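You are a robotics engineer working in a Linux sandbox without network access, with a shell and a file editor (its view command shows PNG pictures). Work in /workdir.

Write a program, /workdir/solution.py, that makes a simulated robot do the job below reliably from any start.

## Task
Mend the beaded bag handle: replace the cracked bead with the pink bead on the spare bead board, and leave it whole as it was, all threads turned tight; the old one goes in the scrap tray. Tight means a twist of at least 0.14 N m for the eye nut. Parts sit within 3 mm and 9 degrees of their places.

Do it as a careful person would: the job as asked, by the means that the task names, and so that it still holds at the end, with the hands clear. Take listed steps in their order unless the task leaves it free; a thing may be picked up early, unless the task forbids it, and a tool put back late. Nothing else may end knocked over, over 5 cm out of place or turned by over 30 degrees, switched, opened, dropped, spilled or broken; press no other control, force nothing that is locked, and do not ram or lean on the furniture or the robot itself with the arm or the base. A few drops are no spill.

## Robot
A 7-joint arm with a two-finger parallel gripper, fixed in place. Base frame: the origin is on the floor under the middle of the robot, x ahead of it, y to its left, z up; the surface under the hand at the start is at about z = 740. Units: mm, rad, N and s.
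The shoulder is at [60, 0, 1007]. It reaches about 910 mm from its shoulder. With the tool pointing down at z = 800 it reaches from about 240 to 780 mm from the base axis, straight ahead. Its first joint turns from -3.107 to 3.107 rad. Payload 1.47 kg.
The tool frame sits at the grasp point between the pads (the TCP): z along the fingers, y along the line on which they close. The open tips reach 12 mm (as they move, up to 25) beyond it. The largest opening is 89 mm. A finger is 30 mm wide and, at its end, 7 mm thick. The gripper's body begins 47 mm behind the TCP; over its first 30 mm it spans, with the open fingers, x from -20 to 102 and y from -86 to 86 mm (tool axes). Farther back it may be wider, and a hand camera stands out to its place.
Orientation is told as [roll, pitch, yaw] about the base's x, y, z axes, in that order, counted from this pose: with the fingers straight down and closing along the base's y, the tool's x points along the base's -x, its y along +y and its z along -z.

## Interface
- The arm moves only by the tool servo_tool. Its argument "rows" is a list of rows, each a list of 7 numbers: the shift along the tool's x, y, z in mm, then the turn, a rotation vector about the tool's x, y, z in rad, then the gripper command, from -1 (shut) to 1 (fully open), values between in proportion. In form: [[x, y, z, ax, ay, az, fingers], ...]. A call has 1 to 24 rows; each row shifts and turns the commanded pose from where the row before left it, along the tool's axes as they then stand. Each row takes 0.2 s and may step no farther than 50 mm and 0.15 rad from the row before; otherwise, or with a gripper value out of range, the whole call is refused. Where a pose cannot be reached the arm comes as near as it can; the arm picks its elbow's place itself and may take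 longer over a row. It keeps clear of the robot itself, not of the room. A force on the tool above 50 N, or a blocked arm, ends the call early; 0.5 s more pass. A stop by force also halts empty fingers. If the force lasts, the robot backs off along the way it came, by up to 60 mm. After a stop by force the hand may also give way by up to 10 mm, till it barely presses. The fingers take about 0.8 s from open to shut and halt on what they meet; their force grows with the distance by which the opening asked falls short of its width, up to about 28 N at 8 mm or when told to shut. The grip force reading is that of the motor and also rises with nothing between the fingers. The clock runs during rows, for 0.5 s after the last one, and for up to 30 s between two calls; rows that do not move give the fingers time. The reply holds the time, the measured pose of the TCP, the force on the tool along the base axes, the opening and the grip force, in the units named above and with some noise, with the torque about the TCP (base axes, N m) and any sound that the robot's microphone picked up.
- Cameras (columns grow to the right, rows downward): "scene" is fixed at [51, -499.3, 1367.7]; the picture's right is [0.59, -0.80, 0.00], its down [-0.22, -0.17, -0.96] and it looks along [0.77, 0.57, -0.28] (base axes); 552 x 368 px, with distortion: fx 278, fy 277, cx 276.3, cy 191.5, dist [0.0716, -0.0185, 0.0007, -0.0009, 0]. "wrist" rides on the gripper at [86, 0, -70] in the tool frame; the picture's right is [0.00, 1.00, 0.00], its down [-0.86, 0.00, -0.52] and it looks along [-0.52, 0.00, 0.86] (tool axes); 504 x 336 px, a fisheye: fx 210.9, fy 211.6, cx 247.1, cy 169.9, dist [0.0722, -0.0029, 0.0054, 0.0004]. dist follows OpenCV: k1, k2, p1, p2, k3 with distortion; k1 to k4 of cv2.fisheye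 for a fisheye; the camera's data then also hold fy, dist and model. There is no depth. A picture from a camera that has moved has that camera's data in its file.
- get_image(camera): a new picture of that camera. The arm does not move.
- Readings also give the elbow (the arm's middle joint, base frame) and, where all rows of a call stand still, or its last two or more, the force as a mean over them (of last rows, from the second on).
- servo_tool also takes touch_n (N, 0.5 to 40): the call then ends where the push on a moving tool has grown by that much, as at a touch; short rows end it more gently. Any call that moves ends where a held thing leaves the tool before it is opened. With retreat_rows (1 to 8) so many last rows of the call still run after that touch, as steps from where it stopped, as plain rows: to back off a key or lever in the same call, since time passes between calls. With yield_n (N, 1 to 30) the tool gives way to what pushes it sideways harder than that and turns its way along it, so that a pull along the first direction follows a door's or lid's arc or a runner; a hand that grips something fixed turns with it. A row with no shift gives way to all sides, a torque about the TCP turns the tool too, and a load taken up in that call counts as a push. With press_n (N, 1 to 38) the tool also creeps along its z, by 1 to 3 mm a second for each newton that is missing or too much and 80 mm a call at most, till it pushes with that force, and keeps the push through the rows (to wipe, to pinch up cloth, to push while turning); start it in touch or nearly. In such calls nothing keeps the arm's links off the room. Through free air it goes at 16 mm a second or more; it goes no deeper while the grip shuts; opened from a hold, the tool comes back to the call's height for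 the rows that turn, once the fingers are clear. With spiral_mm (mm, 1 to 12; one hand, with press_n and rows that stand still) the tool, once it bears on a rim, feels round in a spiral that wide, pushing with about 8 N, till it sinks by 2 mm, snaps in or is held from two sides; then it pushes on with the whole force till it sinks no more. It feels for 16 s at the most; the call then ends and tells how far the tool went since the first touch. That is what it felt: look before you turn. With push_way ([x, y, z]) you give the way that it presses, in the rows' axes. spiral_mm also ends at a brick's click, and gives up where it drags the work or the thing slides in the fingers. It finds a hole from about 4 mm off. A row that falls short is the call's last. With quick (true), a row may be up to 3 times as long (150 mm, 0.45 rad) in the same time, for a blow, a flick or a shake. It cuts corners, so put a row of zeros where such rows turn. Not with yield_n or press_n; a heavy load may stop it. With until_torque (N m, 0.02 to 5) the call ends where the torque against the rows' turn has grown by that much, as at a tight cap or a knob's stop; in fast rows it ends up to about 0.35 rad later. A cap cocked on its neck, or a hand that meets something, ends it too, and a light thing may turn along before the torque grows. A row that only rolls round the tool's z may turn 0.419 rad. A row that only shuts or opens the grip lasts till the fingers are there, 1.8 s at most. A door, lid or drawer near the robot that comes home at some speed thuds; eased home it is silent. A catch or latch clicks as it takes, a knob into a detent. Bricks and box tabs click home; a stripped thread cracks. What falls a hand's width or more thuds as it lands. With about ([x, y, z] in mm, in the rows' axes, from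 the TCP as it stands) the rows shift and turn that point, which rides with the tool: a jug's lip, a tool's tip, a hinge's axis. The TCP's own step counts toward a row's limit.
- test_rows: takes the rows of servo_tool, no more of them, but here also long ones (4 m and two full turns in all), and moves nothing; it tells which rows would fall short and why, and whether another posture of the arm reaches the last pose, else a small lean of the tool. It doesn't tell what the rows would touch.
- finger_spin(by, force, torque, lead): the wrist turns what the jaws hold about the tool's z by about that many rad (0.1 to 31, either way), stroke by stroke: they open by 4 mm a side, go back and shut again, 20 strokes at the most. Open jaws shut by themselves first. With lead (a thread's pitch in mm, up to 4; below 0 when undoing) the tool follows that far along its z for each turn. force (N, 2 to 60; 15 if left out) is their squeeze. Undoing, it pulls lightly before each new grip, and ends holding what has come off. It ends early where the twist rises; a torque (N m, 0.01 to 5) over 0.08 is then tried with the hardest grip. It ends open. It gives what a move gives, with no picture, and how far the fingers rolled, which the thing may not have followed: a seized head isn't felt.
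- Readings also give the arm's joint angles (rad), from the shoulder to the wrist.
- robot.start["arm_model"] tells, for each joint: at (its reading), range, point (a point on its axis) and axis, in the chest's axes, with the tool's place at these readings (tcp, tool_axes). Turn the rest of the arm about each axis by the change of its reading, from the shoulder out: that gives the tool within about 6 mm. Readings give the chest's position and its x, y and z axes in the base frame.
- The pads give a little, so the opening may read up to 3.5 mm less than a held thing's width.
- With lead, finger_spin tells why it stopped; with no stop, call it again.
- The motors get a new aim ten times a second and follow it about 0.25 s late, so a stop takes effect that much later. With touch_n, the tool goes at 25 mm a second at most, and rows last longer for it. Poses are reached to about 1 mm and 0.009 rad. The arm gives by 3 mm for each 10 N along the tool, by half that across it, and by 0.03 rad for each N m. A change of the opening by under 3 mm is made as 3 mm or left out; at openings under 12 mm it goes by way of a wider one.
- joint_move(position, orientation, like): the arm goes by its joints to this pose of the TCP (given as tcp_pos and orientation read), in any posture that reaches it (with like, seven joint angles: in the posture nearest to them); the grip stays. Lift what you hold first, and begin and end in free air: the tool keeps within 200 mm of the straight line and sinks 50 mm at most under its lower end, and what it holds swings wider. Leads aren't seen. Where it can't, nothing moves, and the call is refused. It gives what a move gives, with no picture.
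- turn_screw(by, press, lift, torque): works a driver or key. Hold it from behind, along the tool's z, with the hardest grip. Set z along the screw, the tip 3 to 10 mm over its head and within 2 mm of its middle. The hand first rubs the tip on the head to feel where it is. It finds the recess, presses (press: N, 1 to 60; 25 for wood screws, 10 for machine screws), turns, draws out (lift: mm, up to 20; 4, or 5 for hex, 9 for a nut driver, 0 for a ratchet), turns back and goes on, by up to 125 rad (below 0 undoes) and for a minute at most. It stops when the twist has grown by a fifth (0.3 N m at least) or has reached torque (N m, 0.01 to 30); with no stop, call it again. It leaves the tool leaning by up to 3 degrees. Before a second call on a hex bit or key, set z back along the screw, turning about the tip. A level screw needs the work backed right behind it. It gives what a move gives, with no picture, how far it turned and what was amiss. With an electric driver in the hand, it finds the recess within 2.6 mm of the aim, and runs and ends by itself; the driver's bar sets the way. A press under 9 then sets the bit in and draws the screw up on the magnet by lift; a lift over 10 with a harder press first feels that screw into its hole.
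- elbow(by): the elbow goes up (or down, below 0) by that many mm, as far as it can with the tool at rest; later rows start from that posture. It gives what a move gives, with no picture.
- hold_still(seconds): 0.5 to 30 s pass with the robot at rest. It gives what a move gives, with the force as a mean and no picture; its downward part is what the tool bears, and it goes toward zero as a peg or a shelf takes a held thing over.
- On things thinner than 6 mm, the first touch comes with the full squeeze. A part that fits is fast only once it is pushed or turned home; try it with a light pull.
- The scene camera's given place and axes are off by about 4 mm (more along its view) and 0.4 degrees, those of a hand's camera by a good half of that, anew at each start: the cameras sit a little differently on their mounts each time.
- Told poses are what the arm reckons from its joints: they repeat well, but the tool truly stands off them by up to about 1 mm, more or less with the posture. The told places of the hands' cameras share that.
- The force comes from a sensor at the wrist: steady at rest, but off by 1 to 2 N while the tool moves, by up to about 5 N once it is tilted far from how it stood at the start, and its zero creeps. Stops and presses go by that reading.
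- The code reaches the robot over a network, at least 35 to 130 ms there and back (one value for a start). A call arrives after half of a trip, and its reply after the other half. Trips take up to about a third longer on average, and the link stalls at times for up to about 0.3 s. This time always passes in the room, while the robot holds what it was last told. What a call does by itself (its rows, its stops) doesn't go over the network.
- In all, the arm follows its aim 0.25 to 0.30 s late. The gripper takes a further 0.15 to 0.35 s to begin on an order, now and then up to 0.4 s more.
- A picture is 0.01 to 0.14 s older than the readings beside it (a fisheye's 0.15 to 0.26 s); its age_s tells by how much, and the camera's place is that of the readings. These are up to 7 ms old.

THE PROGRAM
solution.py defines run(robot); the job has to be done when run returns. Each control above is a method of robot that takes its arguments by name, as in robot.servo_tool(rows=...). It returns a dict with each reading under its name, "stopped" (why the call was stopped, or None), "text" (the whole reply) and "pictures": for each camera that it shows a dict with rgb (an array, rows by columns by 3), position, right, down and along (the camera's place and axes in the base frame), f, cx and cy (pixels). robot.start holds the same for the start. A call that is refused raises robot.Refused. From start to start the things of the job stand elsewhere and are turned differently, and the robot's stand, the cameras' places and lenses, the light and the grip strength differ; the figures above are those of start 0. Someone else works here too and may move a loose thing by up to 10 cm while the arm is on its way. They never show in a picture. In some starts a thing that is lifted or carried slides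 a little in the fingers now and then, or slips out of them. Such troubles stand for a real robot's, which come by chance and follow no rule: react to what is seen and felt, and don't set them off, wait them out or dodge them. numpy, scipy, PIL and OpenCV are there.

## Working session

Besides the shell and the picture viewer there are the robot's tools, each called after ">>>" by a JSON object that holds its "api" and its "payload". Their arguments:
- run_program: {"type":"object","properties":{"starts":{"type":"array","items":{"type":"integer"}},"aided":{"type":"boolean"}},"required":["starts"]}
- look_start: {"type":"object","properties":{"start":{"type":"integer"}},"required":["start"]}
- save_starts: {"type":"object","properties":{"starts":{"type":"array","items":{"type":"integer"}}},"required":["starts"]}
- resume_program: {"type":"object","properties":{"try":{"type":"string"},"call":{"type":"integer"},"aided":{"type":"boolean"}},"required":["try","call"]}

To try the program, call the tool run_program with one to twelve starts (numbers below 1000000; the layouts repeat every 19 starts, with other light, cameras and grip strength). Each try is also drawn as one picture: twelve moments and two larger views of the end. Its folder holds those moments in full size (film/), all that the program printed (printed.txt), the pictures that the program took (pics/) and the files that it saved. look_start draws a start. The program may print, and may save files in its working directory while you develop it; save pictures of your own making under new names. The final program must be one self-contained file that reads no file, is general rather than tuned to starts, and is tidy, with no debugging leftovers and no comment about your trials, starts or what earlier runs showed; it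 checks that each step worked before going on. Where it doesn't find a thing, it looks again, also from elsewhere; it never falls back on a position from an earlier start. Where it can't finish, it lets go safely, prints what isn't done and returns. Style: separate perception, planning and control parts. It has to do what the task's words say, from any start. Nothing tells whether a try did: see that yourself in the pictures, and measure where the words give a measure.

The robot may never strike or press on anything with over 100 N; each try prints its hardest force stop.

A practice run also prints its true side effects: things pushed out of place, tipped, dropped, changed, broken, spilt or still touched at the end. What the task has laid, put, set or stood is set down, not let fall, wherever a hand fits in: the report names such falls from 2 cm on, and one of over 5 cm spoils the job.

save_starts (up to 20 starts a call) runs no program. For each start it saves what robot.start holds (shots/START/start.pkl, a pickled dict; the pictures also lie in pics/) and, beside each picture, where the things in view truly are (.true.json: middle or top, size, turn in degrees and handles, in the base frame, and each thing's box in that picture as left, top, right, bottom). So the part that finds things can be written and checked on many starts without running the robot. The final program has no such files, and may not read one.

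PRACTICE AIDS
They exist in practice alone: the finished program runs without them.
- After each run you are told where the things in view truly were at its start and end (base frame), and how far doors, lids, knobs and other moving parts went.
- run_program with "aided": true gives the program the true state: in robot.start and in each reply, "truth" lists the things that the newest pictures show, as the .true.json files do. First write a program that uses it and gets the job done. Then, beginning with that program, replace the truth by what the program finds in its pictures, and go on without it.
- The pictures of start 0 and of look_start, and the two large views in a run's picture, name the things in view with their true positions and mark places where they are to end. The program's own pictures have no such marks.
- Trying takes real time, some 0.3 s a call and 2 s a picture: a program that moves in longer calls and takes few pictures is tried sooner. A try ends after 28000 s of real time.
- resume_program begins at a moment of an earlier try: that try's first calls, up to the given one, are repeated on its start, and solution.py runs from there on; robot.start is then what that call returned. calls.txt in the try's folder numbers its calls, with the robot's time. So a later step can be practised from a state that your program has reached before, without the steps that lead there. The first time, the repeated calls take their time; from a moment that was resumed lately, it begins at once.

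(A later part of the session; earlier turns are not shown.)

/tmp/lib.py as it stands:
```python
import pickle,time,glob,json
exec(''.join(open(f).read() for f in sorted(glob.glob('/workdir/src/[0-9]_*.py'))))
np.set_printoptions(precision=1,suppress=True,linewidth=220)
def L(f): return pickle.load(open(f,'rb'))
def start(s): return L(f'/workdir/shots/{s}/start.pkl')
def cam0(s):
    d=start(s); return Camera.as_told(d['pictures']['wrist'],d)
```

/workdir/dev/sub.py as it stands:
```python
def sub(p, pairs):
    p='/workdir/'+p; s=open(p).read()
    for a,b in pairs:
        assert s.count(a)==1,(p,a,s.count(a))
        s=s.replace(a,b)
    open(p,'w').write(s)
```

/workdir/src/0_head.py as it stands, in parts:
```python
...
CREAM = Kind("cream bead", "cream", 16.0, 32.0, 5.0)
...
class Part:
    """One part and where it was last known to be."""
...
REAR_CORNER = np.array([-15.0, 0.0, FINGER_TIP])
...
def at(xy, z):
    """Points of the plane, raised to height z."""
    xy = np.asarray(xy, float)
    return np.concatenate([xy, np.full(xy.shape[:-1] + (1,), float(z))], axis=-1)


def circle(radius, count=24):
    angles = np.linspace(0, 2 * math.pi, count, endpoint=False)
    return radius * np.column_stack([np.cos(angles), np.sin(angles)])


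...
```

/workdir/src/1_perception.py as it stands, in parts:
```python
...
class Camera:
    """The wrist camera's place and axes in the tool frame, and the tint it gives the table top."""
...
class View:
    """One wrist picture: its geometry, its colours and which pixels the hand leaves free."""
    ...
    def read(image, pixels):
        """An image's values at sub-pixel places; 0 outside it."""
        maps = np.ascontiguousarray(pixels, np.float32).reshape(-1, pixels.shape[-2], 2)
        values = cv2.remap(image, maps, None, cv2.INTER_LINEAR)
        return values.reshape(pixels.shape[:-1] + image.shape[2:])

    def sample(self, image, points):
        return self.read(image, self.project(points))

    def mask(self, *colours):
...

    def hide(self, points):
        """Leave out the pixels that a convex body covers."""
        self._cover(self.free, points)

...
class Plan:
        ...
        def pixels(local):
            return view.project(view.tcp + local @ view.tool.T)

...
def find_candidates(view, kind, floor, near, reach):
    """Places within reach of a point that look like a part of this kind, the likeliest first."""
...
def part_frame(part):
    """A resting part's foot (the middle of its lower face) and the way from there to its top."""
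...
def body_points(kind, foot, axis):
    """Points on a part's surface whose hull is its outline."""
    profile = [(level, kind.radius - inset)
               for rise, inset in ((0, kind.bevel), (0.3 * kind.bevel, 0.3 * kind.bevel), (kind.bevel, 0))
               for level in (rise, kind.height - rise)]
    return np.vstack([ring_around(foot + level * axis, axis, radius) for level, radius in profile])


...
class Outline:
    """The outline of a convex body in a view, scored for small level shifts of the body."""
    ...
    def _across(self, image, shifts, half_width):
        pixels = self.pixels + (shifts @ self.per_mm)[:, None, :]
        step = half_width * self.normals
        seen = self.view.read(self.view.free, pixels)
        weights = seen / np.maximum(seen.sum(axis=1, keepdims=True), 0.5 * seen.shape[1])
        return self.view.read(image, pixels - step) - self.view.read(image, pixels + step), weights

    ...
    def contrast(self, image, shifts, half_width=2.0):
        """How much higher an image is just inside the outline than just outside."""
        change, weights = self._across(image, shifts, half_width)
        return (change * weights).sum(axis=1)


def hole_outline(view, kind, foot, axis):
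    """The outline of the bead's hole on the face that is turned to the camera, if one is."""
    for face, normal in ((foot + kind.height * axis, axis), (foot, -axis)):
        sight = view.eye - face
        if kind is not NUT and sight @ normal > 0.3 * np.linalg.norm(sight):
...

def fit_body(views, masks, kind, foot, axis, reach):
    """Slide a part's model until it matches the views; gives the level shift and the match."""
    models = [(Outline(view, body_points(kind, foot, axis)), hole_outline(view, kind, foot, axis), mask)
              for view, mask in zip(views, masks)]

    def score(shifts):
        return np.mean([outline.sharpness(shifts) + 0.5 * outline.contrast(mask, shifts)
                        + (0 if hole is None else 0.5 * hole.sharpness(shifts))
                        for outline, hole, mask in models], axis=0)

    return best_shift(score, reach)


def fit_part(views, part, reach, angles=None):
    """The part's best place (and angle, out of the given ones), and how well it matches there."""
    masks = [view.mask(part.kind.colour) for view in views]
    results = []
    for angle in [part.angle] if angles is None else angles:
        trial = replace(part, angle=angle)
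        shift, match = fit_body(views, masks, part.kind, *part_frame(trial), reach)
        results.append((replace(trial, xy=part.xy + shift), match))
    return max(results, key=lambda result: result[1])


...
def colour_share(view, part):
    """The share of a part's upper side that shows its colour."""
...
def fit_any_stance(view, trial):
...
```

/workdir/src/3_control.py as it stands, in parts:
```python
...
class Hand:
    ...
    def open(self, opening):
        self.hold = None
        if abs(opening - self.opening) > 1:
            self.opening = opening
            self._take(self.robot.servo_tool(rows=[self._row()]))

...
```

View /tmp/a.png

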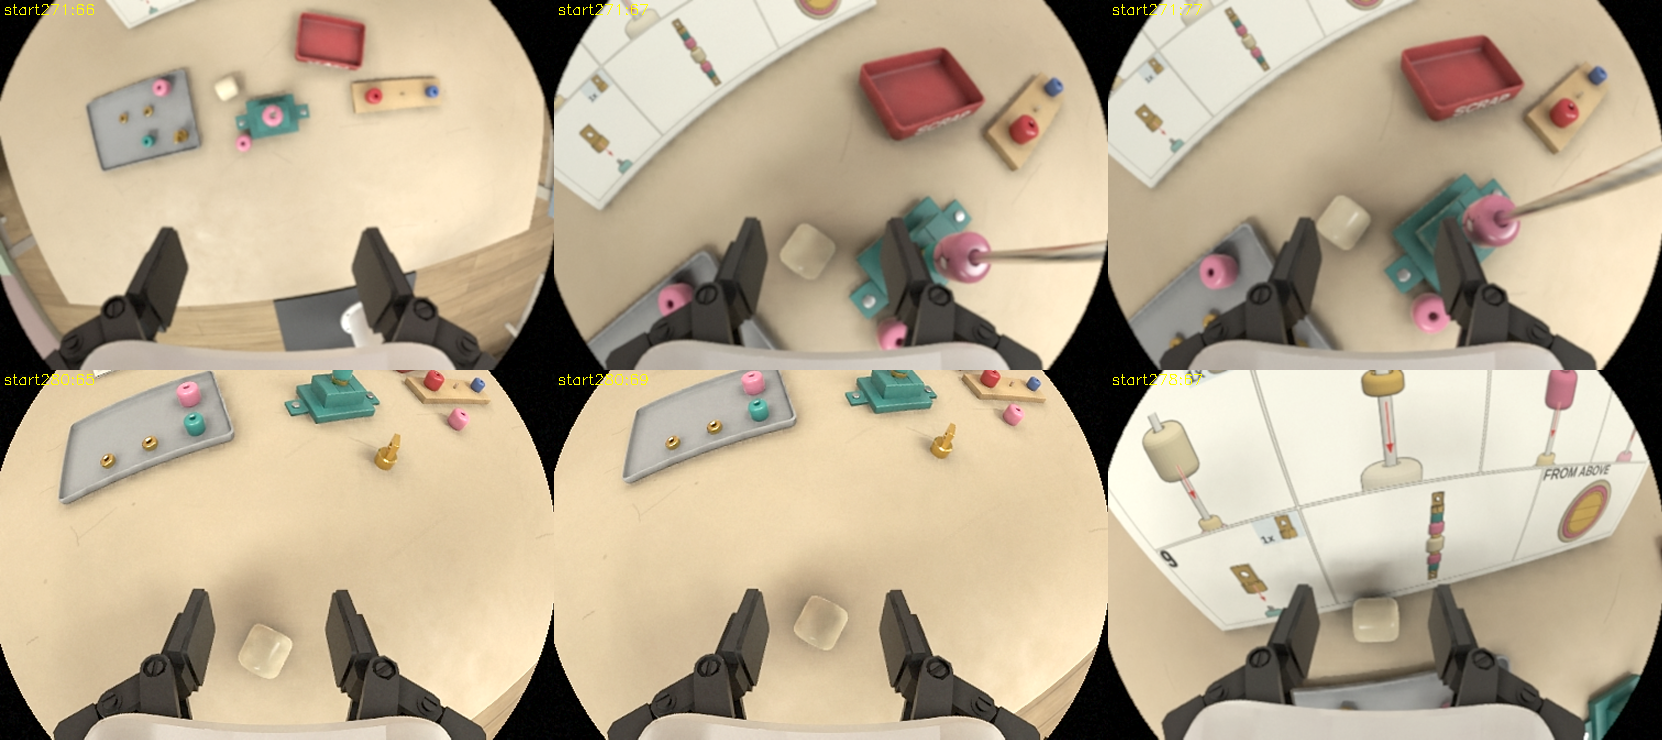

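```bash
cd /workdir && cat > /tmp/cr6.py <<'EOF'
exec(open('/tmp/lib.py').read())
from multiprocessing import Pool
idx=L('/tmp/idx.pkl')
def closed(view,part):
    o=Outline(view,body_points(part.kind,*part_frame(part)))
    seen=view.read(view.free,o.pixels[None])[0]>0.5
    offs=np.array([-1.0,0,1.0])[:,None,None]*o.normals+o.pixels
    e=np.linalg.norm(view.read(view.looks,offs-o.normals)-view.read(view.looks,offs+o.normals),axis=-1).max(axis=0)
    if seen.sum()<20: return np.zeros(4)
    return np.percentile(e[seen],[5,15,25,50])
def job(e):
    T=[t for t in e['truth'] if t['name']=='cream bead']
    d=L(e['f']); v=View(Camera(*d['camera']),d['pic'],d)
    foot=v.tcp+v.tool@REAR_CORNER; xy=v.eye[:2]
    out=[]
    for c in find_candidates(v,CREAM,740,xy,35.0)[:2]+[xy]:
        p,m=fit_any_stance(v,Part(CREAM,'c',c,740))
        err=min([np.linalg.norm(p.xy-t['centre'][:2]) for t in T],default=999)
        out.append((e['f'][5:],err,m,closed(v,p),colour_share(v,p),p.stance,T[0]['centre'][2] if T else 0,p.xy))
    return out
E=[e for e in idx if '_inspect' in e['tag'] and e['f'][5:8] in('024','025')]
print(len(E))
with Pool(8) as P: R=sum(P.map(job,E),[])
pickle.dump(R,open('/tmp/cr6.pkl','wb'))
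EOF
nproc; time python3 /tmp/cr6.py; cat > /tmp/cr7.py <<'EOF'
exec(open('/tmp/lib.py').read())
np.set_printoptions(precision=3)
R=L('/tmp/cr6.pkl')
T=[r for r in R if r[1]<3]; F=[r for r in R if r[1]>=3]
print(len(T),len(F))
print('true lowest'); 
for r in sorted(T,key=lambda r:r[3][1])[:25]: print(r[0],round(r[1],1),round(r[2],2),r[3],round(r[4],2),r[5],r[6])
print('false highest')
for r in sorted([f for f in F if f[4]>0.5],key=lambda r:-r[3][1])[:30]: print(r[0],round(r[1],1),round(r[2],2),r[3],round(r[4],2),r[5],r[6],r[7])
EOF
python3 /tmp/cr7.py
```

```text
2
659
128 1407
true lowest
024_start259/snap_078.pkl 0.4 1.12 [0. 0. 0. 0.] 0.57 lying 759.0
025_start278/snap_026.pkl 1.3 0.95 [0. 0. 0. 0.] 1.0 lying 759.0
024_start247/snap_023.pkl 2.1 0.67 [0.01  0.014 0.024 0.064] 1.0 upright 756.0
024_start247/snap_023.pkl 2.0 0.89 [0.013 0.02  0.026 0.049] 1.0 upright 756.0
025_start271/snap_081.pkl 1.4 0.65 [0.017 0.026 0.032 0.063] 1.0 lying 755.0
025_start266/snap_065.pkl 1.7 0.72 [0.031 0.033 0.043 0.072] 0.9 lying 755.0
025_start266/snap_065.pkl 1.6 0.72 [0.031 0.035 0.044 0.071] 0.91 lying 755.0
024_start247/snap_035.pkl 0.7 1.26 [0.022 0.036 0.04  0.054] 1.0 upright 756.0
024_start247/snap_034.pkl 0.9 1.19 [0.027 0.037 0.042 0.06 ] 1.0 upright 756.0
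025_start271/snap_058.pkl 1.1 0.95 [0.009 0.037 0.076 0.116] 0.88 lying 760.0
025_start271/snap_067.pkl 1.3 0.59 [0.038 0.047 0.057 0.083] 1.0 lying 755.0
025_start271/snap_067.pkl 1.3 0.59 [0.038 0.048 0.056 0.082] 1.0 lying 755.0
025_start271/snap_075.pkl 1.5 0.79 [0.019 0.049 0.06  0.094] 1.0 lying 755.0
025_start280/snap_091.pkl 0.8 0.72 [0.036 0.051 0.068 0.107] 0.91 lying 755.0
025_start271/snap_080.pkl 1.5 0.67 [0.045 0.052 0.057 0.071] 1.0 lying 755.0
025_start280/snap_069.pkl 0.2 0.62 [0.039 0.053 0.079 0.092] 0.99 lying 755.0
025_start280/snap_069.pkl 0.3 0.62 [0.04  0.053 0.079 0.092] 0.99 lying 755.0
025_start280/snap_022.pkl 0.4 0.97 [0.03  0.057 0.106 0.139] 0.97 lying 760.0
025_start280/snap_065.pkl 0.6 0.65 [0.048 0.059 0.08  0.095] 1.0 lying 755.0
025_start266/snap_064.pkl 1.4 0.89 [0.034 0.059 0.077 0.096] 0.95 lying 755.0
025_start278/snap_069.pkl 0.9 0.81 [0.044 0.059 0.066 0.092] 1.0 lying 755.0
025_start271/snap_043.pkl 1.5 0.97 [0.03  0.06  0.09  0.132] 1.0 lying 760.0
024_start259/snap_055.pkl 1.6 1.15 [0.049 0.065 0.135 0.173] 1.0 lying 759.0
025_start271/snap_070.pkl 1.1 0.64 [0.059 0.066 0.07  0.083] 1.0 lying 755.0
025_start278/snap_050.pkl 0.9 0.84 [0.06  0.071 0.088 0.105] 1.0 lying 755.0
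false highest
025_start278/snap_143.pkl 32.4 1.13 [0.046 0.082 0.11  0.23 ] 0.53 lying 755.0 [680.345 325.018]
025_start278/snap_148.pkl 34.0 1.13 [0.058 0.077 0.128 0.215] 0.52 lying 755.0 [680.418 319.277]
025_start278/snap_147.pkl 34.3 1.16 [0.055 0.076 0.101 0.216] 0.52 lying 755.0 [680.315 318.752]
025_start278/snap_150.pkl 31.7 1.12 [0.052 0.075 0.1   0.146] 0.92 lying 755.0 [680.478 328.924]
025_start278/snap_149.pkl 33.1 1.13 [0.047 0.064 0.089 0.227] 0.54 lying 755.0 [681.1   320.019]
025_start278/snap_138.pkl 34.4 1.05 [0.026 0.064 0.099 0.173] 1.0 lying 755.0 [680.815 345.543]
025_start278/snap_152.pkl 31.2 1.12 [0.048 0.056 0.087 0.179] 0.95 lying 755.0 [680.897 329.758]
025_start278/snap_140.pkl 34.1 1.02 [0.028 0.052 0.062 0.147] 1.0 lying 755.0 [681.04  345.354]
025_start278/snap_145.pkl 33.9 1.01 [0.034 0.052 0.072 0.142] 1.0 lying 755.0 [680.496 344.619]
025_start278/snap_144.pkl 33.8 0.98 [0.029 0.051 0.061 0.161] 1.0 lying 755.0 [680.367 344.002]
025_start278/snap_153.pkl 31.7 1.09 [0.036 0.049 0.064 0.151] 0.9 lying 755.0 [680.543 328.32 ]
024_start247/snap_084.pkl 7.2 0.9 [0.019 0.042 0.066 0.123] 0.92 lying 759.0 [643.282 546.844]
024_start259/snap_095.pkl 93.9 0.69 [0.028 0.038 0.057 0.072] 0.84 lying 759.0 [556.515 224.539]
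025_start278/snap_141.pkl 33.4 0.95 [0.018 0.032 0.087 0.146] 1.0 lying 755.0 [709.641 297.658]
025_start278/snap_154.pkl 31.5 0.91 [0.021 0.029 0.068 0.125] 1.0 lying 755.0 [680.894 336.677]
024_start247/snap_055.pkl 388.6 1.28 [0.016 0.026 0.031 0.133] 0.59 upright 760.0 [690.435  89.634]
024_start247/snap_121.pkl 314.7 0.92 [0.015 0.025 0.045 0.22 ] 0.53 lying 759.0 [599.632 242.451]
024_start247/snap_120.pkl 334.5 0.93 [0.007 0.025 0.03  0.191] 0.74 lying 759.0 [600.956 222.261]
024_start247/snap_122.pkl 315.1 0.92 [0.016 0.024 0.042 0.231] 0.58 lying 759.0 [600.201 241.952]
024_start247/snap_122.pkl 315.1 0.92 [0.016 0.024 0.042 0.231] 0.58 lying 759.0 [600.211 241.992]
024_start259/snap_070.pkl 106.2 0.72 [0.019 0.024 0.025 0.075] 0.91 lying 759.0 [549.225 211.884]
024_start261/snap_056.pkl 304.4 0.72 [0.019 0.021 0.024 0.087] 0.5 lying 755.0 [ 672.38  -364.251]
024_start247/snap_136.pkl 193.7 0.81 [0.015 0.02  0.023 0.124] 0.55 lying 759.0 [665.041 361.479]
025_start280/snap_018.pkl 117.4 0.81 [0.009 0.02  0.04  0.23 ] 1.0 lying 760.0 [ 646.717 -282.553]
024_start247/snap_136.pkl 193.6 0.81 [0.015 0.019 0.023 0.122] 0.56 lying 759.0 [665.031 361.58 ]
024_start247/snap_106.pkl 315.6 0.63 [0.014 0.019 0.021 0.064] 0.95 lying 759.0 [599.065 241.627]
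024_start259/snap_052.pkl 73.4 0.6 [0.015 0.019 0.02  0.057] 1.0 lying 759.0 [620.323 226.168]
024_start247/snap_047.pkl 274.3 0.6 [0.016 0.019 0.022 0.039] 0.51 lying 760.0 [847.998 241.496]
024_start247/snap_099.pkl 326.0 0.69 [0.017 0.018 0.023 0.062] 0.8 lying 759.0 [600.024 230.975]
025_start266/snap_060.pkl 567.2 1.25 [0.016 0.018 0.02  0.03 ] 0.52 upright 755.0 [688.911  80.5  ]
real	1m56.422s
user	3m47.103s
sys	0m2.510s
```

```bash
cd /workdir && cat > /tmp/cr8.py <<'EOF'
exec(open('/tmp/lib.py').read())
np.set_printoptions(precision=3)
R=L('/tmp/cr6.pkl')
T=[r for r in R if r[1]<3]; F=[r for r in R if r[1]>=3]
def feats(r):
    d=L('runs/'+r[0]); v=View(Camera(*d['camera']),d['pic'],d)
    z=740+(32 if r[5]=='upright' else 28)+(4 if r[1]<3 and r[6]>757 else 0)
    pts=at(r[7]+np.vstack([circle(6),circle(8),circle(10)]),z)
    ring=at(r[7]+np.vstack([circle(27),circle(31),circle(35)]),742)
    ok=(v.sample(v.mask('cream'),ring)*v.sample(v.free,ring))>0.9
    i=np.median(v.sample(v.chroma,pts),axis=0); o=np.median(v.sample(v.chroma,ring)[ok],axis=0) if ok.sum()>5 else np.zeros(2)*np.nan
    return i,o,i-o,np.median(v.sample(v.light,pts))-(np.median(v.sample(v.light,ring)[ok]) if ok.sum()>5 else np.nan)
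seen=set()
for r in sorted(T,key=lambda r:r[0]):
    if r[0] in seen or r[6]>757: continue
    seen.add(r[0]); print(r[0],round(r[2],2),r[3][1].round(3),r[5],r[6],*feats(r))
print('false')
for r in sorted([f for f in F if f[4]>0.5],key=lambda r:-r[3][1])[:30:2]+F[::90]: print(r[0],round(r[2],2),r[3][1].round(3),r[5],*feats(r))
EOF
python3 /tmp/cr8.py
```

```text
024_start247/snap_023.pkl 0.67 0.014 upright 756.0 [ 0.02  -0.014] [ 0.024 -0.001] [-0.004 -0.013] 0.085048676
024_start247/snap_034.pkl 1.19 0.037 upright 756.0 [ 0.028 -0.023] [ 0.022 -0.003] [ 0.006 -0.02 ] -0.062180042
024_start247/snap_035.pkl 1.26 0.036 upright 756.0 [ 0.019 -0.015] [ 0.021 -0.003] [-0.002 -0.012] -0.027716637
025_start266/snap_064.pkl 0.89 0.059 lying 755.0 [-0.004 -0.022] [ 0.02  -0.016] [-0.024 -0.006] 0.100905895
025_start266/snap_065.pkl 0.72 0.033 lying 755.0 [ 0.048 -0.041] [ 0.026 -0.013] [ 0.021 -0.028] -0.14020824
025_start271/snap_067.pkl 0.59 0.048 lying 755.0 [ 0.013 -0.05 ] [ 0.039 -0.037] [-0.026 -0.014] 0.110844135
025_start271/snap_070.pkl 0.64 0.066 lying 755.0 [-0.026 -0.   ] [ 0.022 -0.026] [-0.048  0.026] 0.35147524
025_start271/snap_075.pkl 0.79 0.049 lying 755.0 [-0.019 -0.019] [ 0.036 -0.033] [-0.055  0.014] 0.29507256
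025_start271/snap_077.pkl 0.69 0.088 lying 755.0 [-0.017 -0.021] [ 0.036 -0.037] [-0.053  0.017] 0.32681608
025_start271/snap_080.pkl 0.67 0.052 lying 755.0 [-0.013 -0.033] [ 0.037 -0.031] [-0.05  -0.001] 0.19814873
025_start271/snap_081.pkl 0.65 0.026 lying 755.0 [ 0.023 -0.052] [ 0.036 -0.036] [-0.014 -0.016] 0.104447365
025_start278/snap_050.pkl 0.84 0.071 lying 755.0 [-0.012 -0.04 ] [ 0.016 -0.025] [-0.027 -0.014] 0.13126087
025_start278/snap_067.pkl 0.87 0.087 lying 755.0 [-0.011 -0.037] [ 0.011 -0.02 ] [-0.022 -0.016] 0.18117237
025_start278/snap_068.pkl 0.88 0.09 lying 755.0 [-0.03  -0.024] [ 0.01  -0.019] [-0.04  -0.004] 0.30150318
025_start278/snap_069.pkl 0.81 0.059 lying 755.0 [-0.004 -0.048] [ 0.018 -0.031] [-0.022 -0.017] 0.216856
025_start278/snap_138.pkl 0.99 0.082 lying 755.0 [-0.01  -0.039] [ 0.013 -0.026] [-0.023 -0.012] 0.35542154
025_start278/snap_140.pkl 0.97 0.075 lying 755.0 [-0.011 -0.037] [ 0.013 -0.026] [-0.024 -0.011] 0.3859396
025_start278/snap_141.pkl 0.99 0.084 lying 755.0 [-0.008 -0.041] [ 0.009 -0.02 ] [-0.017 -0.021] 0.28017807
025_start278/snap_144.pkl 0.98 0.079 lying 755.0 [-0.012 -0.035] [ 0.015 -0.025] [-0.026 -0.011] 0.3680296
025_start278/snap_145.pkl 0.98 0.076 lying 755.0 [-0.01  -0.035] [ 0.012 -0.022] [-0.023 -0.013] 0.36802626
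025_start278/snap_154.pkl 1.05 0.082 lying 755.0 [-0.01  -0.034] [ 0.012 -0.022] [-0.022 -0.012] 0.33257198
025_start280/snap_065.pkl 0.65 0.059 lying 755.0 [-0.01  -0.019] [ 0.023 -0.02 ] [-0.033  0.001] 0.11658573
025_start280/snap_069.pkl 0.62 0.053 lying 755.0 [ 0.018 -0.036] [ 0.025 -0.019] [-0.008 -0.017] -0.1019392
025_start280/snap_091.pkl 0.72 0.051 lying 755.0 [-0.021 -0.028] [ 0.029 -0.022] [-0.05  -0.005] 0.19202995
false
025_start278/snap_143.pkl 1.13 0.082 lying [ 0.011 -0.012] [ 0.02  -0.041] [-0.008  0.029] -0.13412666
025_start278/snap_147.pkl 1.16 0.076 lying [ 0.015 -0.013] [ 0.018 -0.041] [-0.003  0.028] -0.01613903
025_start278/snap_149.pkl 1.13 0.064 lying [ 0.014 -0.009] [ 0.02  -0.048] [-0.006  0.039] 0.004843712
025_start278/snap_152.pkl 1.12 0.056 lying [0.008 0.002] [ 0.009 -0.046] [-0.001  0.048] -0.4983673
025_start278/snap_145.pkl 1.01 0.052 lying [ 0.01  -0.019] [ 0.003 -0.042] [0.007 0.023] -0.11386871
025_start278/snap_153.pkl 1.09 0.049 lying [ 0.009 -0.003] [ 0.018 -0.04 ] [-0.009  0.037] -0.017933369
024_start259/snap_095.pkl 0.69 0.038 lying [ 0.013 -0.014] [nan nan] [nan nan] nan
025_start278/snap_154.pkl 0.91 0.029 lying [ 0.012 -0.017] [ 0.008 -0.039] [0.004 0.021] -0.034330368
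024_start247/snap_121.pkl 0.92 0.025 lying [-0.029  0.01 ] [0.004 0.006] [-0.033  0.004] -0.6491327
024_start247/snap_122.pkl 0.92 0.024 lying [-0.022  0.001] [0.004 0.005] [-0.027 -0.003] -0.5833256
024_start259/snap_070.pkl 0.72 0.024 lying [ 0.024 -0.03 ] [ 0.    -0.014] [ 0.024 -0.016] -0.5119705
024_start247/snap_136.pkl 0.81 0.02 lying [-0.005  0.022] [0.01  0.005] [-0.015  0.016] -0.5650101
024_start247/snap_136.pkl 0.81 0.019 lying [-0.005  0.021] [0.009 0.006] [-0.015  0.016] -0.557601
024_start259/snap_052.pkl 0.6 0.019 lying [-0.003  0.018] [ 0.027 -0.025] [-0.03   0.043] -0.73855877
024_start247/snap_099.pkl 0.69 0.018 lying [ 0.005 -0.005] [0.014 0.001] [-0.009 -0.006] -0.48797035
024_start247/snap_011.pkl 0.66 0.009 lying [0.007 0.014] [0.002 0.021] [ 0.005 -0.008] 0.121087074
024_start247/snap_086.pkl 1.38 0.031 upright [0.508 0.382] [ 0.037 -0.014] [0.471 0.395] 0.09075165
024_start252/snap_021.pkl 0.85 0.008 lying [ 0.014 -0.022] [ 0.032 -0.033] [-0.019  0.01 ] -0.085354805
024_start252/snap_094.pkl 1.51 0.007 upright [ 0.029 -0.055] [nan nan] [nan nan] nan
024_start259/snap_070.pkl 1.09 0.01 upright [ 0.06  -0.126] [ 0.001 -0.013] [ 0.059 -0.113] -0.27149296
024_start261/snap_032.pkl 0.84 0.01 lying [ 0.045 -0.018] [ 0.036 -0.015] [ 0.009 -0.003] -0.09552622
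024_start261/snap_097.pkl 0.78 0.01 lying [-0.012  0.083] [ 0.007 -0.027] [-0.019  0.11 ] -1.1287525
024_start261/snap_157.pkl 0.52 0.012 lying [0.016 0.002] [ 0.019 -0.012] [-0.003  0.013] -0.06861973
025_start266/snap_053.pkl 0.63 0.01 lying [ 0.04  -0.021] [ 0.041 -0.026] [-0.001  0.005] 0.084311485
025_start266/snap_105.pkl 0.45 0.008 lying [ 0.015 -0.011] [ 0.022 -0.018] [-0.007  0.007] 0.116957664
025_start271/snap_048.pkl 0.98 0.012 upright [ 0.008 -0.01 ] [ 0.013 -0.015] [-0.004  0.006] -0.36134863
025_start278/snap_018.pkl 0.71 0.0 lying [ 0.015 -0.019] [ 0.001 -0.015] [ 0.014 -0.004] 0.13713932
025_start278/snap_079.pkl 0.34 0.01 lying [ 0.047 -0.034] [ 0.048 -0.039] [-0.002  0.005] -0.04840517
025_start278/snap_143.pkl 0.74 0.007 lying [ 0.015 -0.034] [ 0.013 -0.026] [ 0.003 -0.008] -0.32103968
025_start280/snap_048.pkl 0.63 0.013 lying [-0.141  0.144] [-0.016 -0.009] [-0.125  0.153] -0.82339096
025_start280/snap_117.pkl 0.55 0.012 lying [-0.103  0.183] [nan nan] [nan nan] nan
```

```bash
cd /workdir && cat > /tmp/cr9.py <<'EOF'
exec(open('/tmp/lib.py').read())
np.set_printoptions(precision=3)
R=L('/tmp/cr6.pkl')
T=[r for r in R if r[1]<3]; F=[r for r in R if r[1]>=3 and r[4]>0.5 and r[3][2]>0.02]
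out=[]
for lab,S in (('T',T),('F',F)):
  for r in S:
    d=L('runs/'+r[0]); v=View(Camera(*d['camera']),d['pic'],d)
    p,m=fit_any_stance(v,Part(CREAM,'c',r[7],740+(4 if r[1]<3 and r[6]>757 else 0)))
    o=Outline(v,body_points(p.kind,*part_frame(p)))
    ch,w=o._across(v.light,np.zeros((1,2)),2.0); ch=ch[0][w[0]>0]
    c2,w=o._across(v.looks,np.zeros((1,2)),1.5); c2=np.linalg.norm(c2[0][w[0]>0],axis=-1)
    if len(ch)<5: continue
    out.append((lab,r[0],round(m,2),np.percentile(ch,[25,50]),np.percentile(c2,[15,25]),len(ch),round(colour_share(v,p),2),p.stance,r[6]))
pickle.dump(out,open('/tmp/cr9.pkl','wb'))
for o in sorted([o for o in out if o[0]=='T'],key=lambda o:o[3][1])[:22]: print(*o)
print()
for o in sorted([o for o in out if o[0]=='T'],key=lambda o:o[4][1])[:10]: print(*o)
print()
for o in sorted([o for o in out if o[0]=='F'],key=lambda o:-o[4][1])[:30]: print(*o)
EOF
python3 /tmp/cr9.py
```

```text
T 024_start247/snap_034.pkl 1.18 [0.109 0.182] [0.036 0.046] 40 1.0 upright 756.0
T 025_start266/snap_065.pkl 0.72 [0.093 0.189] [0.041 0.046] 40 0.9 lying 755.0
T 024_start247/snap_035.pkl 1.26 [0.135 0.194] [0.041 0.052] 40 1.0 upright 756.0
T 025_start266/snap_065.pkl 0.72 [0.095 0.196] [0.041 0.047] 40 0.91 lying 755.0
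T 025_start271/snap_081.pkl 0.65 [-0.05   0.198] [0.019 0.03 ] 40 1.0 lying 755.0
T 025_start278/snap_069.pkl 0.81 [0.179 0.239] [0.064 0.069] 40 1.0 lying 755.0
T 025_start271/snap_080.pkl 0.67 [0.208 0.249] [0.067 0.076] 30 1.0 lying 755.0
T 024_start247/snap_023.pkl 1.24 [0.073 0.252] [0.028 0.032] 40 1.0 upright 756.0
T 025_start280/snap_069.pkl 0.62 [0.182 0.254] [0.061 0.084] 40 0.99 lying 755.0
T 025_start280/snap_069.pkl 0.62 [0.182 0.256] [0.062 0.083] 40 0.99 lying 755.0
T 024_start247/snap_023.pkl 1.24 [0.072 0.259] [0.027 0.031] 40 1.0 upright 756.0
T 025_start280/snap_065.pkl 0.65 [0.215 0.268] [0.069 0.091] 37 1.0 lying 755.0
T 025_start271/snap_067.pkl 0.59 [0.182 0.292] [0.052 0.068] 40 1.0 lying 755.0
T 025_start271/snap_067.pkl 0.59 [0.186 0.295] [0.057 0.071] 40 1.0 lying 755.0
T 024_start247/snap_018.pkl 2.08 [0.237 0.296] [0.146 0.151] 40 1.0 upright 760.0
T 024_start247/snap_018.pkl 2.08 [0.239 0.297] [0.147 0.151] 40 1.0 upright 760.0
T 025_start280/snap_060.pkl 2.33 [0.224 0.302] [0.165 0.168] 40 0.98 upright 760.0
T 025_start280/snap_060.pkl 2.33 [0.224 0.305] [0.164 0.167] 40 0.98 upright 760.0
T 025_start271/snap_070.pkl 0.64 [0.261 0.309] [0.086 0.094] 30 1.0 lying 755.0
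T 025_start278/snap_140.pkl 0.97 [0.22  0.315] [0.098 0.104] 30 1.0 lying 755.0
T 025_start280/snap_091.pkl 0.72 [0.204 0.317] [0.056 0.084] 35 0.91 lying 755.0
T 025_start278/snap_144.pkl 0.98 [0.215 0.317] [0.104 0.109] 29 1.0 lying 755.0

T 025_start271/snap_081.pkl 0.65 [-0.05   0.198] [0.019 0.03 ] 40 1.0 lying 755.0
T 024_start247/snap_023.pkl 1.24 [0.072 0.259] [0.027 0.031] 40 1.0 upright 756.0
T 024_start247/snap_023.pkl 1.24 [0.073 0.252] [0.028 0.032] 40 1.0 upright 756.0
T 024_start247/snap_034.pkl 1.18 [0.109 0.182] [0.036 0.046] 40 1.0 upright 756.0
T 025_start266/snap_065.pkl 0.72 [0.093 0.189] [0.041 0.046] 40 0.9 lying 755.0
T 025_start266/snap_065.pkl 0.72 [0.095 0.196] [0.041 0.047] 40 0.91 lying 755.0
T 024_start247/snap_035.pkl 1.26 [0.135 0.194] [0.041 0.052] 40 1.0 upright 756.0
T 025_start271/snap_067.pkl 0.59 [0.182 0.292] [0.052 0.068] 40 1.0 lying 755.0
T 025_start278/snap_069.pkl 0.81 [0.179 0.239] [0.064 0.069] 40 1.0 lying 755.0
T 025_start271/snap_067.pkl 0.59 [0.186 0.295] [0.057 0.071] 40 1.0 lying 755.0

F 024_start247/snap_084.pkl 1.48 [0.527 0.828] [0.179 0.189] 26 1.0 lying 759.0
F 024_start259/snap_041.pkl 1.49 [0.28 0.5 ] [0.146 0.152] 39 1.0 lying 759.0
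F 025_start278/snap_143.pkl 1.13 [-0.957 -0.301] [0.101 0.127] 27 0.53 lying 755.0
F 025_start278/snap_147.pkl 1.16 [-0.907 -0.326] [0.09  0.107] 27 0.52 lying 755.0
F 025_start278/snap_152.pkl 1.11 [-0.859 -0.442] [0.071 0.101] 22 0.95 lying 755.0
F 025_start278/snap_150.pkl 1.12 [-0.911 -0.288] [0.073 0.099] 21 0.9 lying 755.0
F 024_start261/snap_148.pkl 0.99 [-1.206 -0.038] [0.063 0.093] 22 0.1 lying 755.0
F 025_start278/snap_148.pkl 1.13 [-0.901 -0.187] [0.074 0.092] 26 0.52 lying 755.0
F 025_start280/snap_018.pkl 0.81 [0.142 0.692] [0.042 0.092] 20 1.0 lying 760.0
F 025_start278/snap_153.pkl 1.09 [-0.951 -0.438] [0.051 0.09 ] 23 0.9 lying 755.0
F 025_start278/snap_144.pkl 0.98 [-0.621 -0.318] [0.068 0.08 ] 27 1.0 lying 755.0
F 025_start278/snap_138.pkl 1.05 [-0.726 -0.275] [0.059 0.08 ] 27 1.0 lying 755.0
F 025_start278/snap_149.pkl 1.14 [-0.865 -0.162] [0.068 0.078] 25 0.6 lying 755.0
F 025_start278/snap_145.pkl 1.01 [-0.714 -0.302] [0.054 0.076] 27 1.0 lying 755.0
F 025_start278/snap_011.pkl 0.68 [-0.781 -0.032] [0.019 0.076] 21 0.14 lying 760.0
F 025_start278/snap_140.pkl 1.02 [-0.727 -0.245] [0.051 0.073] 26 1.0 lying 755.0
F 024_start247/snap_120.pkl 0.86 [-0.178 -0.065] [0.021 0.065] 40 0.46 lying 759.0
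F 025_start278/snap_133.pkl 0.71 [-0.231 -0.01 ] [0.02  0.057] 22 0.89 lying 755.0
F 025_start278/snap_141.pkl 0.95 [-0.506 -0.4  ] [0.031 0.057] 29 1.0 lying 755.0
F 024_start247/snap_121.pkl 0.92 [-0.171 -0.072] [0.032 0.053] 40 0.54 lying 759.0
F 025_start280/snap_026.pkl 0.73 [0.018 0.788] [0.011 0.049] 16 1.0 lying 760.0
F 025_start266/snap_095.pkl 0.75 [0.121 0.389] [0.023 0.048] 24 1.0 lying 755.0
F 024_start247/snap_131.pkl 0.64 [0.019 0.388] [0.013 0.047] 23 1.0 lying 759.0
F 025_start278/snap_145.pkl 0.87 [-0.744 -0.084] [0.019 0.045] 40 0.58 lying 755.0
F 024_start259/snap_095.pkl 0.68 [-0.136  0.048] [0.024 0.044] 22 0.83 lying 759.0
F 025_start278/snap_154.pkl 0.91 [-0.637 -0.229] [0.033 0.044] 27 1.0 lying 755.0
F 024_start247/snap_122.pkl 0.92 [-0.168 -0.047] [0.023 0.044] 40 0.58 lying 759.0
F 024_start247/snap_122.pkl 0.92 [-0.167 -0.049] [0.023 0.042] 40 0.58 lying 759.0
F 024_start252/snap_039.pkl 0.89 [0.018 0.472] [0.008 0.042] 22 1.0 lying 760.0
F 025_start278/snap_040.pkl 0.82 [0.059 0.312] [0.015 0.034] 21 1.0 lying 760.0
```

```bash
cd /workdir && mkdir -p dev/v3 && cp src/*.py dev/v3/ && python3 - <<'EOF'
exec(open('dev/sub.py').read())
sub('src/1_perception.py',[
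('''    def hide(self, points):
''','''    def cue(self, kind):
        """An image that is higher on a resting part than beside it. Cream is told from the table as paler."""
        return 5 * self.light if kind is CREAM else self.mask(kind.colour)

    def hide(self, points):
'''),
('''        change, weights = self._across(image, shifts, half_width)
        return (change * weights).sum(axis=1)
''','''        change, weights = self._across(image, shifts, half_width)
        return (np.clip(change, -1, 1) * weights).sum(axis=1)

    def least_contrast(self, image):
        """The contrast that is seen to hold along two thirds of the outline."""
        change, weights = self._across(image, np.zeros((1, 2)), 2.0)
        return float(np.percentile(change * (weights > 0), 33))
'''),
('''    masks = [view.mask(part.kind.colour) for view in views]
    results = []''','''    cues = [view.cue(part.kind) for view in views]
    results = []'''),
('shift, match = fit_body(views, masks, part.kind,','shift, match = fit_body(views, cues, part.kind,'),
('''def fit_body(views, masks, kind, foot, axis, reach):''','''def fit_body(views, cues, kind, foot, axis, reach):'''),
('''hole_outline(view, kind, foot, axis), mask)
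              for view, mask in zip(views, masks)]''','''hole_outline(view, kind, foot, axis), cue)
              for view, cue in zip(views, cues)]'''),
('0.5 * outline.contrast(mask, shifts)','0.5 * outline.contrast(cue, shifts)'),
('for outline, hole, mask in models]','for outline, hole, cue in models]'),
])
EOF
grep -n "fit_body\|fit_part(\|fit_lying(" src/*.py
cat > /tmp/cr6.py <<'EOF'
exec(open('/tmp/lib.py').read())
from multiprocessing import Pool
idx=L('/tmp/idx.pkl')
def job(e):
    T=[t for t in e['truth'] if t['name']=='cream bead']
    d=L(e['f']); v=View(Camera(*d['camera']),d['pic'],d)
    xy=v.eye[:2]
    out=[]
    for c in find_candidates(v,CREAM,740,xy,35.0)[:2]+[xy]:
        fl=744 if T and T[0]['centre'][2]>757 and np.linalg.norm(c-T[0]['centre'][:2])<30 else 740
        p,m=fit_any_stance(v,Part(CREAM,'c',c,fl))
        err=min([np.linalg.norm(p.xy-t['centre'][:2]) for t in T],default=999)
        o=Outline(v,body_points(p.kind,*part_frame(p)))
        out.append((e['f'][5:],err,m,o.least_contrast(v.light),colour_share(v,p),p.stance,(T[0]['centre'][2],T[0]['tilt'],T[0]['yaw']) if T else 0,p.xy,np.degrees(p.angle)))
    return out
E=[e for e in idx if '_inspect' in e['tag'] and e['f'][5:8] in('024','025')]
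with Pool(2) as P: R=sum(P.map(job,E),[])
pickle.dump(R,open('/tmp/cr6.pkl','wb'))
EOF
cat > /tmp/cr7.py <<'EOF'
exec(open('/tmp/lib.py').read())
np.set_printoptions(precision=1)
R=L('/tmp/cr6.pkl')
T=[r for r in R if r[1]<3]; F=[r for r in R if r[1]>=3]
print(len(T),len(F),'err',np.percentile([r[1] for r in T],[50,90,100]),'wrong stance',[r[0] for r in T if (r[5]=='lying')!=(r[6][1]>45)])
f=lambda r:print(r[0],round(r[1],1),'m',round(r[2],2),'c',round(r[3],2),round(r[4],2),r[5],r[6],r[7],round(r[8]))
print('true lowest'); 
for r in sorted(T,key=lambda r:r[3])[:12]: f(r)
print()
for r in sorted(T,key=lambda r:r[2])[:6]: f(r)
print('false highest')
for r in sorted([f for f in F if f[4]>0.5],key=lambda r:-r[3])[:24]: f(r)
EOF
python3 /tmp/cr6.py; python3 /tmp/cr7.py
```

```text
src/1_perception.py:349:def fit_body(views, cues, kind, foot, axis, reach):
src/1_perception.py:362:def fit_part(views, part, reach, angles=None):
src/1_perception.py:368:        shift, match = fit_body(views, cues, part.kind, *part_frame(trial), reach)
src/1_perception.py:373:def fit_lying(views, part):
src/1_perception.py:374:    rough, _ = fit_part(views, replace(part, stance=LYING), 12.0, np.radians(np.arange(0, 180, 10)))
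src/1_perception.py:375:    fine, match = fit_part(views, rough, 2.0, rough.angle + np.radians(np.arange(-8, 9, 2)))
src/1_perception.py:427:    results = [fit_lying([view], trial)]
src/1_perception.py:429:        standing, match = fit_part([view], replace(trial, stance=stance), 9.0)
src/3_control.py:241:            seen, match = fit_part([view], replace(nut, xy=bench.rod, floor=bench.seat_z(nut)), 8.0)
src/3_control.py:502:        seen, match = fit_part([self.hand.look()], part, 5.0)
src/3_control.py:593:        shift, match = fit_body([view], [view.mask(hold.part.kind.colour)], hold.part.kind,
128 1407 err [0.8 1.4 2.9] wrong stance ['025_start271/snap_050.pkl', '025_start271/snap_050.pkl', '025_start271/snap_063.pkl', '025_start271/snap_063.pkl', '025_start278/snap_030.pkl', '025_start278/snap_030.pkl', '025_start278/snap_039.pkl', '025_start278/snap_040.pkl', '025_start278/snap_040.pkl', '025_start278/snap_045.pkl', '025_start278/snap_046.pkl', '025_start278/snap_046.pkl', '025_start280/snap_022.pkl']
true lowest
025_start266/snap_064.pkl 2.9 m 0.57 c -0.03 0.97 lying (755.0, 90, -175.0) [634.7 642.2] 92
025_start271/snap_081.pkl 1.7 m 0.73 c -0.0 1.0 lying (755.0, 90, 17.0) [609.6 213.4] 108
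024_start247/snap_084.pkl 0.7 m 1.77 c 0.0 1.0 lying (759.0, 90, 93.0) [644.2 553.3] 2
024_start259/snap_025.pkl 1.0 m 1.58 c 0.0 1.0 upright (760.0, 0, -65.0) [548.8 362.4] 0
024_start259/snap_056.pkl 1.3 m 1.36 c 0.0 1.0 lying (759.0, 90, -67.0) [610.9 297.7] 126
024_start259/snap_078.pkl 0.8 m 1.11 c 0.0 0.57 lying (759.0, 90, -68.0) [609.3 299.9] 112
025_start271/snap_075.pkl 1.4 m 1.09 c 0.0 1.0 lying (755.0, 90, 17.0) [609.3 213.5] 108
025_start278/snap_026.pkl 1.9 m 0.93 c 0.0 1.0 lying (759.0, 90, 86.0) [559.9 307.9] 86
025_start278/snap_039.pkl 1.3 m 2.26 c 0.0 1.0 upright (760.0, 180, 77.0) [552.1 379.3] 0
025_start278/snap_154.pkl 1.2 m 1.34 c 0.0 1.0 lying (755.0, 90, 3.0) [712.4 330.9] 94
025_start271/snap_045.pkl 1.0 m 1.45 c 0.06 0.98 lying (760.0, 90, -114.0) [616.9 301.5] 152
024_start247/snap_023.pkl 2.1 m 1.1 c 0.07 1.0 upright (756.0, 0, -92.0) [683.2 343.2] 0

025_start266/snap_064.pkl 2.9 m 0.57 c -0.03 0.97 lying (755.0, 90, -175.0) [634.7 642.2] 92
025_start271/snap_081.pkl 1.7 m 0.73 c -0.0 1.0 lying (755.0, 90, 17.0) [609.6 213.4] 108
025_start278/snap_026.pkl 1.9 m 0.93 c 0.0 1.0 lying (759.0, 90, 86.0) [559.9 307.9] 86
025_start266/snap_065.pkl 1.1 m 0.97 c 0.15 0.93 lying (755.0, 90, -175.0) [634.5 645.9] 96
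025_start266/snap_065.pkl 1.0 m 0.97 c 0.16 0.93 lying (755.0, 90, -175.0) [634.4 645.9] 96
025_start280/snap_022.pkl 1.1 m 0.98 c 0.15 0.97 lying (760.0, 0, -117.0) [ 763.6 -305. ] 128
false highest
025_start280/snap_064.pkl 461.0 m 0.95 c 0.08 0.91 lying (755.0, 90, -180.0) [ 465.8 -603.3] 60
025_start280/snap_073.pkl 463.2 m 0.92 c 0.06 0.91 lying (755.0, 90, -180.0) [ 464.8 -605.4] 62
025_start280/snap_073.pkl 463.3 m 0.92 c 0.06 0.91 lying (755.0, 90, -180.0) [ 464.8 -605.5] 62
025_start280/snap_089.pkl 845.9 m 0.54 c 0.06 1.0 lying (755.0, 90, -180.0) [ -68.2 -756.7] 48
024_start247/snap_030.pkl 307.5 m 0.69 c 0.06 0.94 lying (756.0, 0, -92.0) [705.8  38.4] 90
025_start266/snap_061.pkl 618.2 m 0.68 c 0.05 1.0 lying (755.0, 90, -175.0) [707.4  31.1] 96
024_start261/snap_024.pkl 167.7 m 0.85 c 0.04 1.0 lying (755.0, 90, 163.0) [ 452.5 -617.9] 62
024_start261/snap_032.pkl 163.1 m 0.88 c 0.04 0.92 lying (755.0, 90, 163.0) [ 458.7 -613.2] 140
024_start261/snap_032.pkl 163.1 m 0.88 c 0.04 0.92 lying (755.0, 90, 163.0) [ 458.7 -613.1] 140
025_start278/snap_053.pkl 469.4 m 0.51 c 0.04 1.0 lying (755.0, 90, -7.0) [ 608.  -129.2] 92
025_start278/snap_059.pkl 496.4 m 0.58 c 0.04 1.0 lying (755.0, 90, -7.0) [ 608.1 -156.8] 92
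024_start261/snap_024.pkl 167.7 m 0.85 c 0.04 1.0 lying (755.0, 90, 163.0) [ 452.4 -618.2] 62
025_start278/snap_067.pkl 27.0 m 0.51 c 0.03 1.0 lying (755.0, 90, -7.0) [690.8 310. ] 0
025_start278/snap_060.pkl 516.9 m 0.54 c 0.03 1.0 lying (755.0, 90, -7.0) [ 608.3 -177.8] 90
025_start278/snap_086.pkl 842.7 m 0.24 c 0.03 0.9 lying (755.0, 90, -7.0) [-105.1  543. ] -4
025_start271/snap_095.pkl 929.7 m 0.29 c 0.03 0.99 lying (755.0, 90, 17.0) [-279.8  490.1] 8
025_start278/snap_088.pkl 847.9 m 0.24 c 0.03 0.83 lying (755.0, 90, -7.0) [-111.4  539.4] 176
025_start278/snap_151.pkl 64.3 m 0.56 c 0.02 0.9 lying (755.0, 90, 3.0) [687.7 272.4] 90
025_start278/snap_151.pkl 64.3 m 0.56 c 0.02 0.9 lying (755.0, 90, 3.0) [687.8 272.4] 90
025_start278/snap_079.pkl 640.2 m 0.3 c 0.02 0.62 lying (755.0, 90, -7.0) [145.7 631.2] 0
024_start247/snap_032.pkl 99.5 m 0.61 c 0.02 1.0 lying (756.0, 0, -92.0) [696.4 246.6] 88
025_start278/snap_078.pkl 654.5 m 0.28 c 0.02 0.53 lying (755.0, 90, -7.0) [113.2 597.7] 90
025_start278/snap_080.pkl 651.5 m 0.29 c 0.02 0.57 lying (755.0, 90, -7.0) [126.1 618. ] 0
024_start247/snap_032.pkl 99.5 m 0.61 c 0.02 1.0 lying (756.0, 0, -92.0) [696.4 246.5] 88
```

```bash
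cd /workdir && cat >> /tmp/cr7.py <<'EOF'
print('false by match')
for r in sorted([f for f in F if f[4]>0.5],key=lambda r:-r[2])[:24]: f(r)
print('true by match')
for r in sorted(T,key=lambda r:r[2])[:24]: f(r)
EOF
python3 /tmp/cr7.py | sed -n '/false by match/,$p'; python3 dev/show.py /tmp/a.png 3 2 130,130,370,336 025_start280:22 025_start266:64,65 025_start271:81 024_start247:23,55
```

```text
false by match
024_start247/snap_055.pkl 388.4 m 1.4 c -0.0 0.59 upright (760.0, 0, -84.0) [690.6  89.8] 0
024_start252/snap_062.pkl 205.6 m 1.27 c -0.04 0.58 upright (760.0, 0, -66.0) [580.  215.6] 0
024_start252/snap_039.pkl 115.4 m 1.16 c 0.0 1.0 lying (760.0, 0, -68.0) [507.7 312.5] 88
024_start252/snap_021.pkl 219.5 m 1.15 c -0.06 0.5 upright (760.0, 0, -68.0) [594.8 203.7] 0
025_start278/snap_038.pkl 48.5 m 1.15 c 0.0 1.0 lying (760.0, 180, 77.0) [510.7 353.1] 90
024_start252/snap_037.pkl 116.6 m 1.14 c 0.0 1.0 lying (760.0, 0, -68.0) [507.4 311.3] 90
025_start278/snap_152.pkl 25.3 m 1.14 c 0.0 0.58 lying (755.0, 90, 3.0) [689.1 321.3] 144
025_start280/snap_018.pkl 117.1 m 1.14 c 0.0 1.0 lying (760.0, 0, -118.0) [ 647.  -282.6] 42
024_start252/snap_020.pkl 219.4 m 1.13 c -0.05 0.52 upright (760.0, 0, -68.0) [594.6 203.8] 0
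024_start259/snap_052.pkl 92.8 m 1.13 c -0.04 0.58 upright (759.0, 90, -67.0) [605.  206.3] 0
024_start252/snap_038.pkl 116.6 m 1.13 c 0.0 1.0 lying (760.0, 0, -68.0) [507.3 311.3] 90
024_start252/snap_036.pkl 110.0 m 1.12 c 0.0 1.0 lying (760.0, 0, -68.0) [507.8 318.3] 90
024_start252/snap_037.pkl 83.1 m 1.12 c 0.0 1.0 lying (760.0, 0, -68.0) [507.8 348.5] 90
024_start261/snap_145.pkl 357.4 m 1.11 c -0.04 0.61 upright (755.0, 90, 163.0) [ 562.4 -309.3] 0
025_start271/snap_055.pkl 86.5 m 1.11 c 0.0 1.0 lying (760.0, 180, 43.0) [508.4 341.7] 92
024_start252/snap_036.pkl 101.5 m 1.11 c -0.0 1.0 lying (760.0, 0, -68.0) [507.7 327.7] 92
025_start278/snap_153.pkl 25.7 m 1.11 c 0.0 0.59 lying (755.0, 90, 3.0) [688.6 321.3] 146
025_start278/snap_040.pkl 44.1 m 1.1 c -0.0 1.0 lying (760.0, 180, 77.0) [510.7 362. ] 88
025_start280/snap_131.pkl 190.2 m 1.09 c -0.0 1.0 lying (755.0, 90, -180.0) [ 648.3 -281.6] 44
025_start280/snap_122.pkl 190.4 m 1.09 c -0.0 1.0 lying (755.0, 90, -180.0) [ 647.6 -282.6] 44
024_start259/snap_016.pkl 218.8 m 1.09 c -0.06 0.54 upright (760.0, 0, -65.0) [719.6 227.3] 0
025_start266/snap_090.pkl 192.8 m 1.09 c 0.0 1.0 lying (755.0, 90, -175.0) [608.3 453.9] 88
024_start252/snap_038.pkl 95.8 m 1.08 c -0.0 1.0 lying (760.0, 0, -68.0) [507.5 334.2] 88
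024_start252/snap_039.pkl 82.3 m 1.08 c 0.0 1.0 lying (760.0, 0, -68.0) [508.1 349.4] 88
true by match
025_start266/snap_064.pkl 2.9 m 0.57 c -0.03 0.97 lying (755.0, 90, -175.0) [634.7 642.2] 92
025_start271/snap_081.pkl 1.7 m 0.73 c -0.0 1.0 lying (755.0, 90, 17.0) [609.6 213.4] 108
025_start278/snap_026.pkl 1.9 m 0.93 c 0.0 1.0 lying (759.0, 90, 86.0) [559.9 307.9] 86
025_start266/snap_065.pkl 1.1 m 0.97 c 0.15 0.93 lying (755.0, 90, -175.0) [634.5 645.9] 96
025_start266/snap_065.pkl 1.0 m 0.97 c 0.16 0.93 lying (755.0, 90, -175.0) [634.4 645.9] 96
025_start280/snap_022.pkl 1.1 m 0.98 c 0.15 0.97 lying (760.0, 0, -117.0) [ 763.6 -305. ] 128
024_start247/snap_023.pkl 1.9 m 1.01 c 0.11 1.0 upright (756.0, 0, -92.0) [683.  346.6] 0
025_start271/snap_067.pkl 1.3 m 1.03 c 0.25 1.0 lying (755.0, 90, 17.0) [609.3 213.8] 106
025_start271/snap_067.pkl 1.3 m 1.03 c 0.25 1.0 lying (755.0, 90, 17.0) [609.2 213.9] 106
025_start278/snap_045.pkl 0.7 m 1.04 c 0.2 0.98 lying (760.0, 180, 72.0) [551.5 391.5] 142
025_start271/snap_080.pkl 1.5 m 1.06 c 0.19 1.0 lying (755.0, 90, 17.0) [609.5 213.8] 106
025_start280/snap_069.pkl 0.2 m 1.07 c 0.21 0.99 lying (755.0, 90, -180.0) [ 515.9 -144.8] 90
025_start280/snap_069.pkl 0.3 m 1.07 c 0.2 0.99 lying (755.0, 90, -180.0) [ 515.9 -144.8] 90
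025_start271/snap_075.pkl 1.4 m 1.09 c 0.0 1.0 lying (755.0, 90, 17.0) [609.3 213.5] 108
024_start247/snap_023.pkl 2.1 m 1.1 c 0.07 1.0 upright (756.0, 0, -92.0) [683.2 343.2] 0
024_start259/snap_078.pkl 0.8 m 1.11 c 0.0 0.57 lying (759.0, 90, -68.0) [609.3 299.9] 112
025_start280/snap_065.pkl 0.6 m 1.12 c 0.23 1.0 lying (755.0, 90, -180.0) [ 516.2 -144.5] 90
025_start278/snap_069.pkl 0.7 m 1.13 c 0.21 1.0 lying (755.0, 90, -7.0) [710.7 329.2] 82
025_start271/snap_070.pkl 1.0 m 1.14 c 0.23 1.0 lying (755.0, 90, 17.0) [608.8 213.4] 108
025_start280/snap_091.pkl 0.8 m 1.14 c 0.19 0.91 lying (755.0, 90, -180.0) [ 516.2 -144.2] 90
025_start271/snap_058.pkl 1.2 m 1.16 c 0.32 0.88 lying (760.0, 180, 43.0) [548.2 418.9] 108
025_start278/snap_050.pkl 0.9 m 1.16 c 0.29 1.0 lying (755.0, 90, -7.0) [710.8 329.2] 84
025_start278/snap_068.pkl 1.0 m 1.18 c 0.37 0.96 lying (755.0, 90, -7.0) [710.9 329.3] 82
025_start266/snap_064.pkl 1.2 m 1.19 c 0.3 0.95 lying (755.0, 90, -175.0) [634.6 646. ] 96
```

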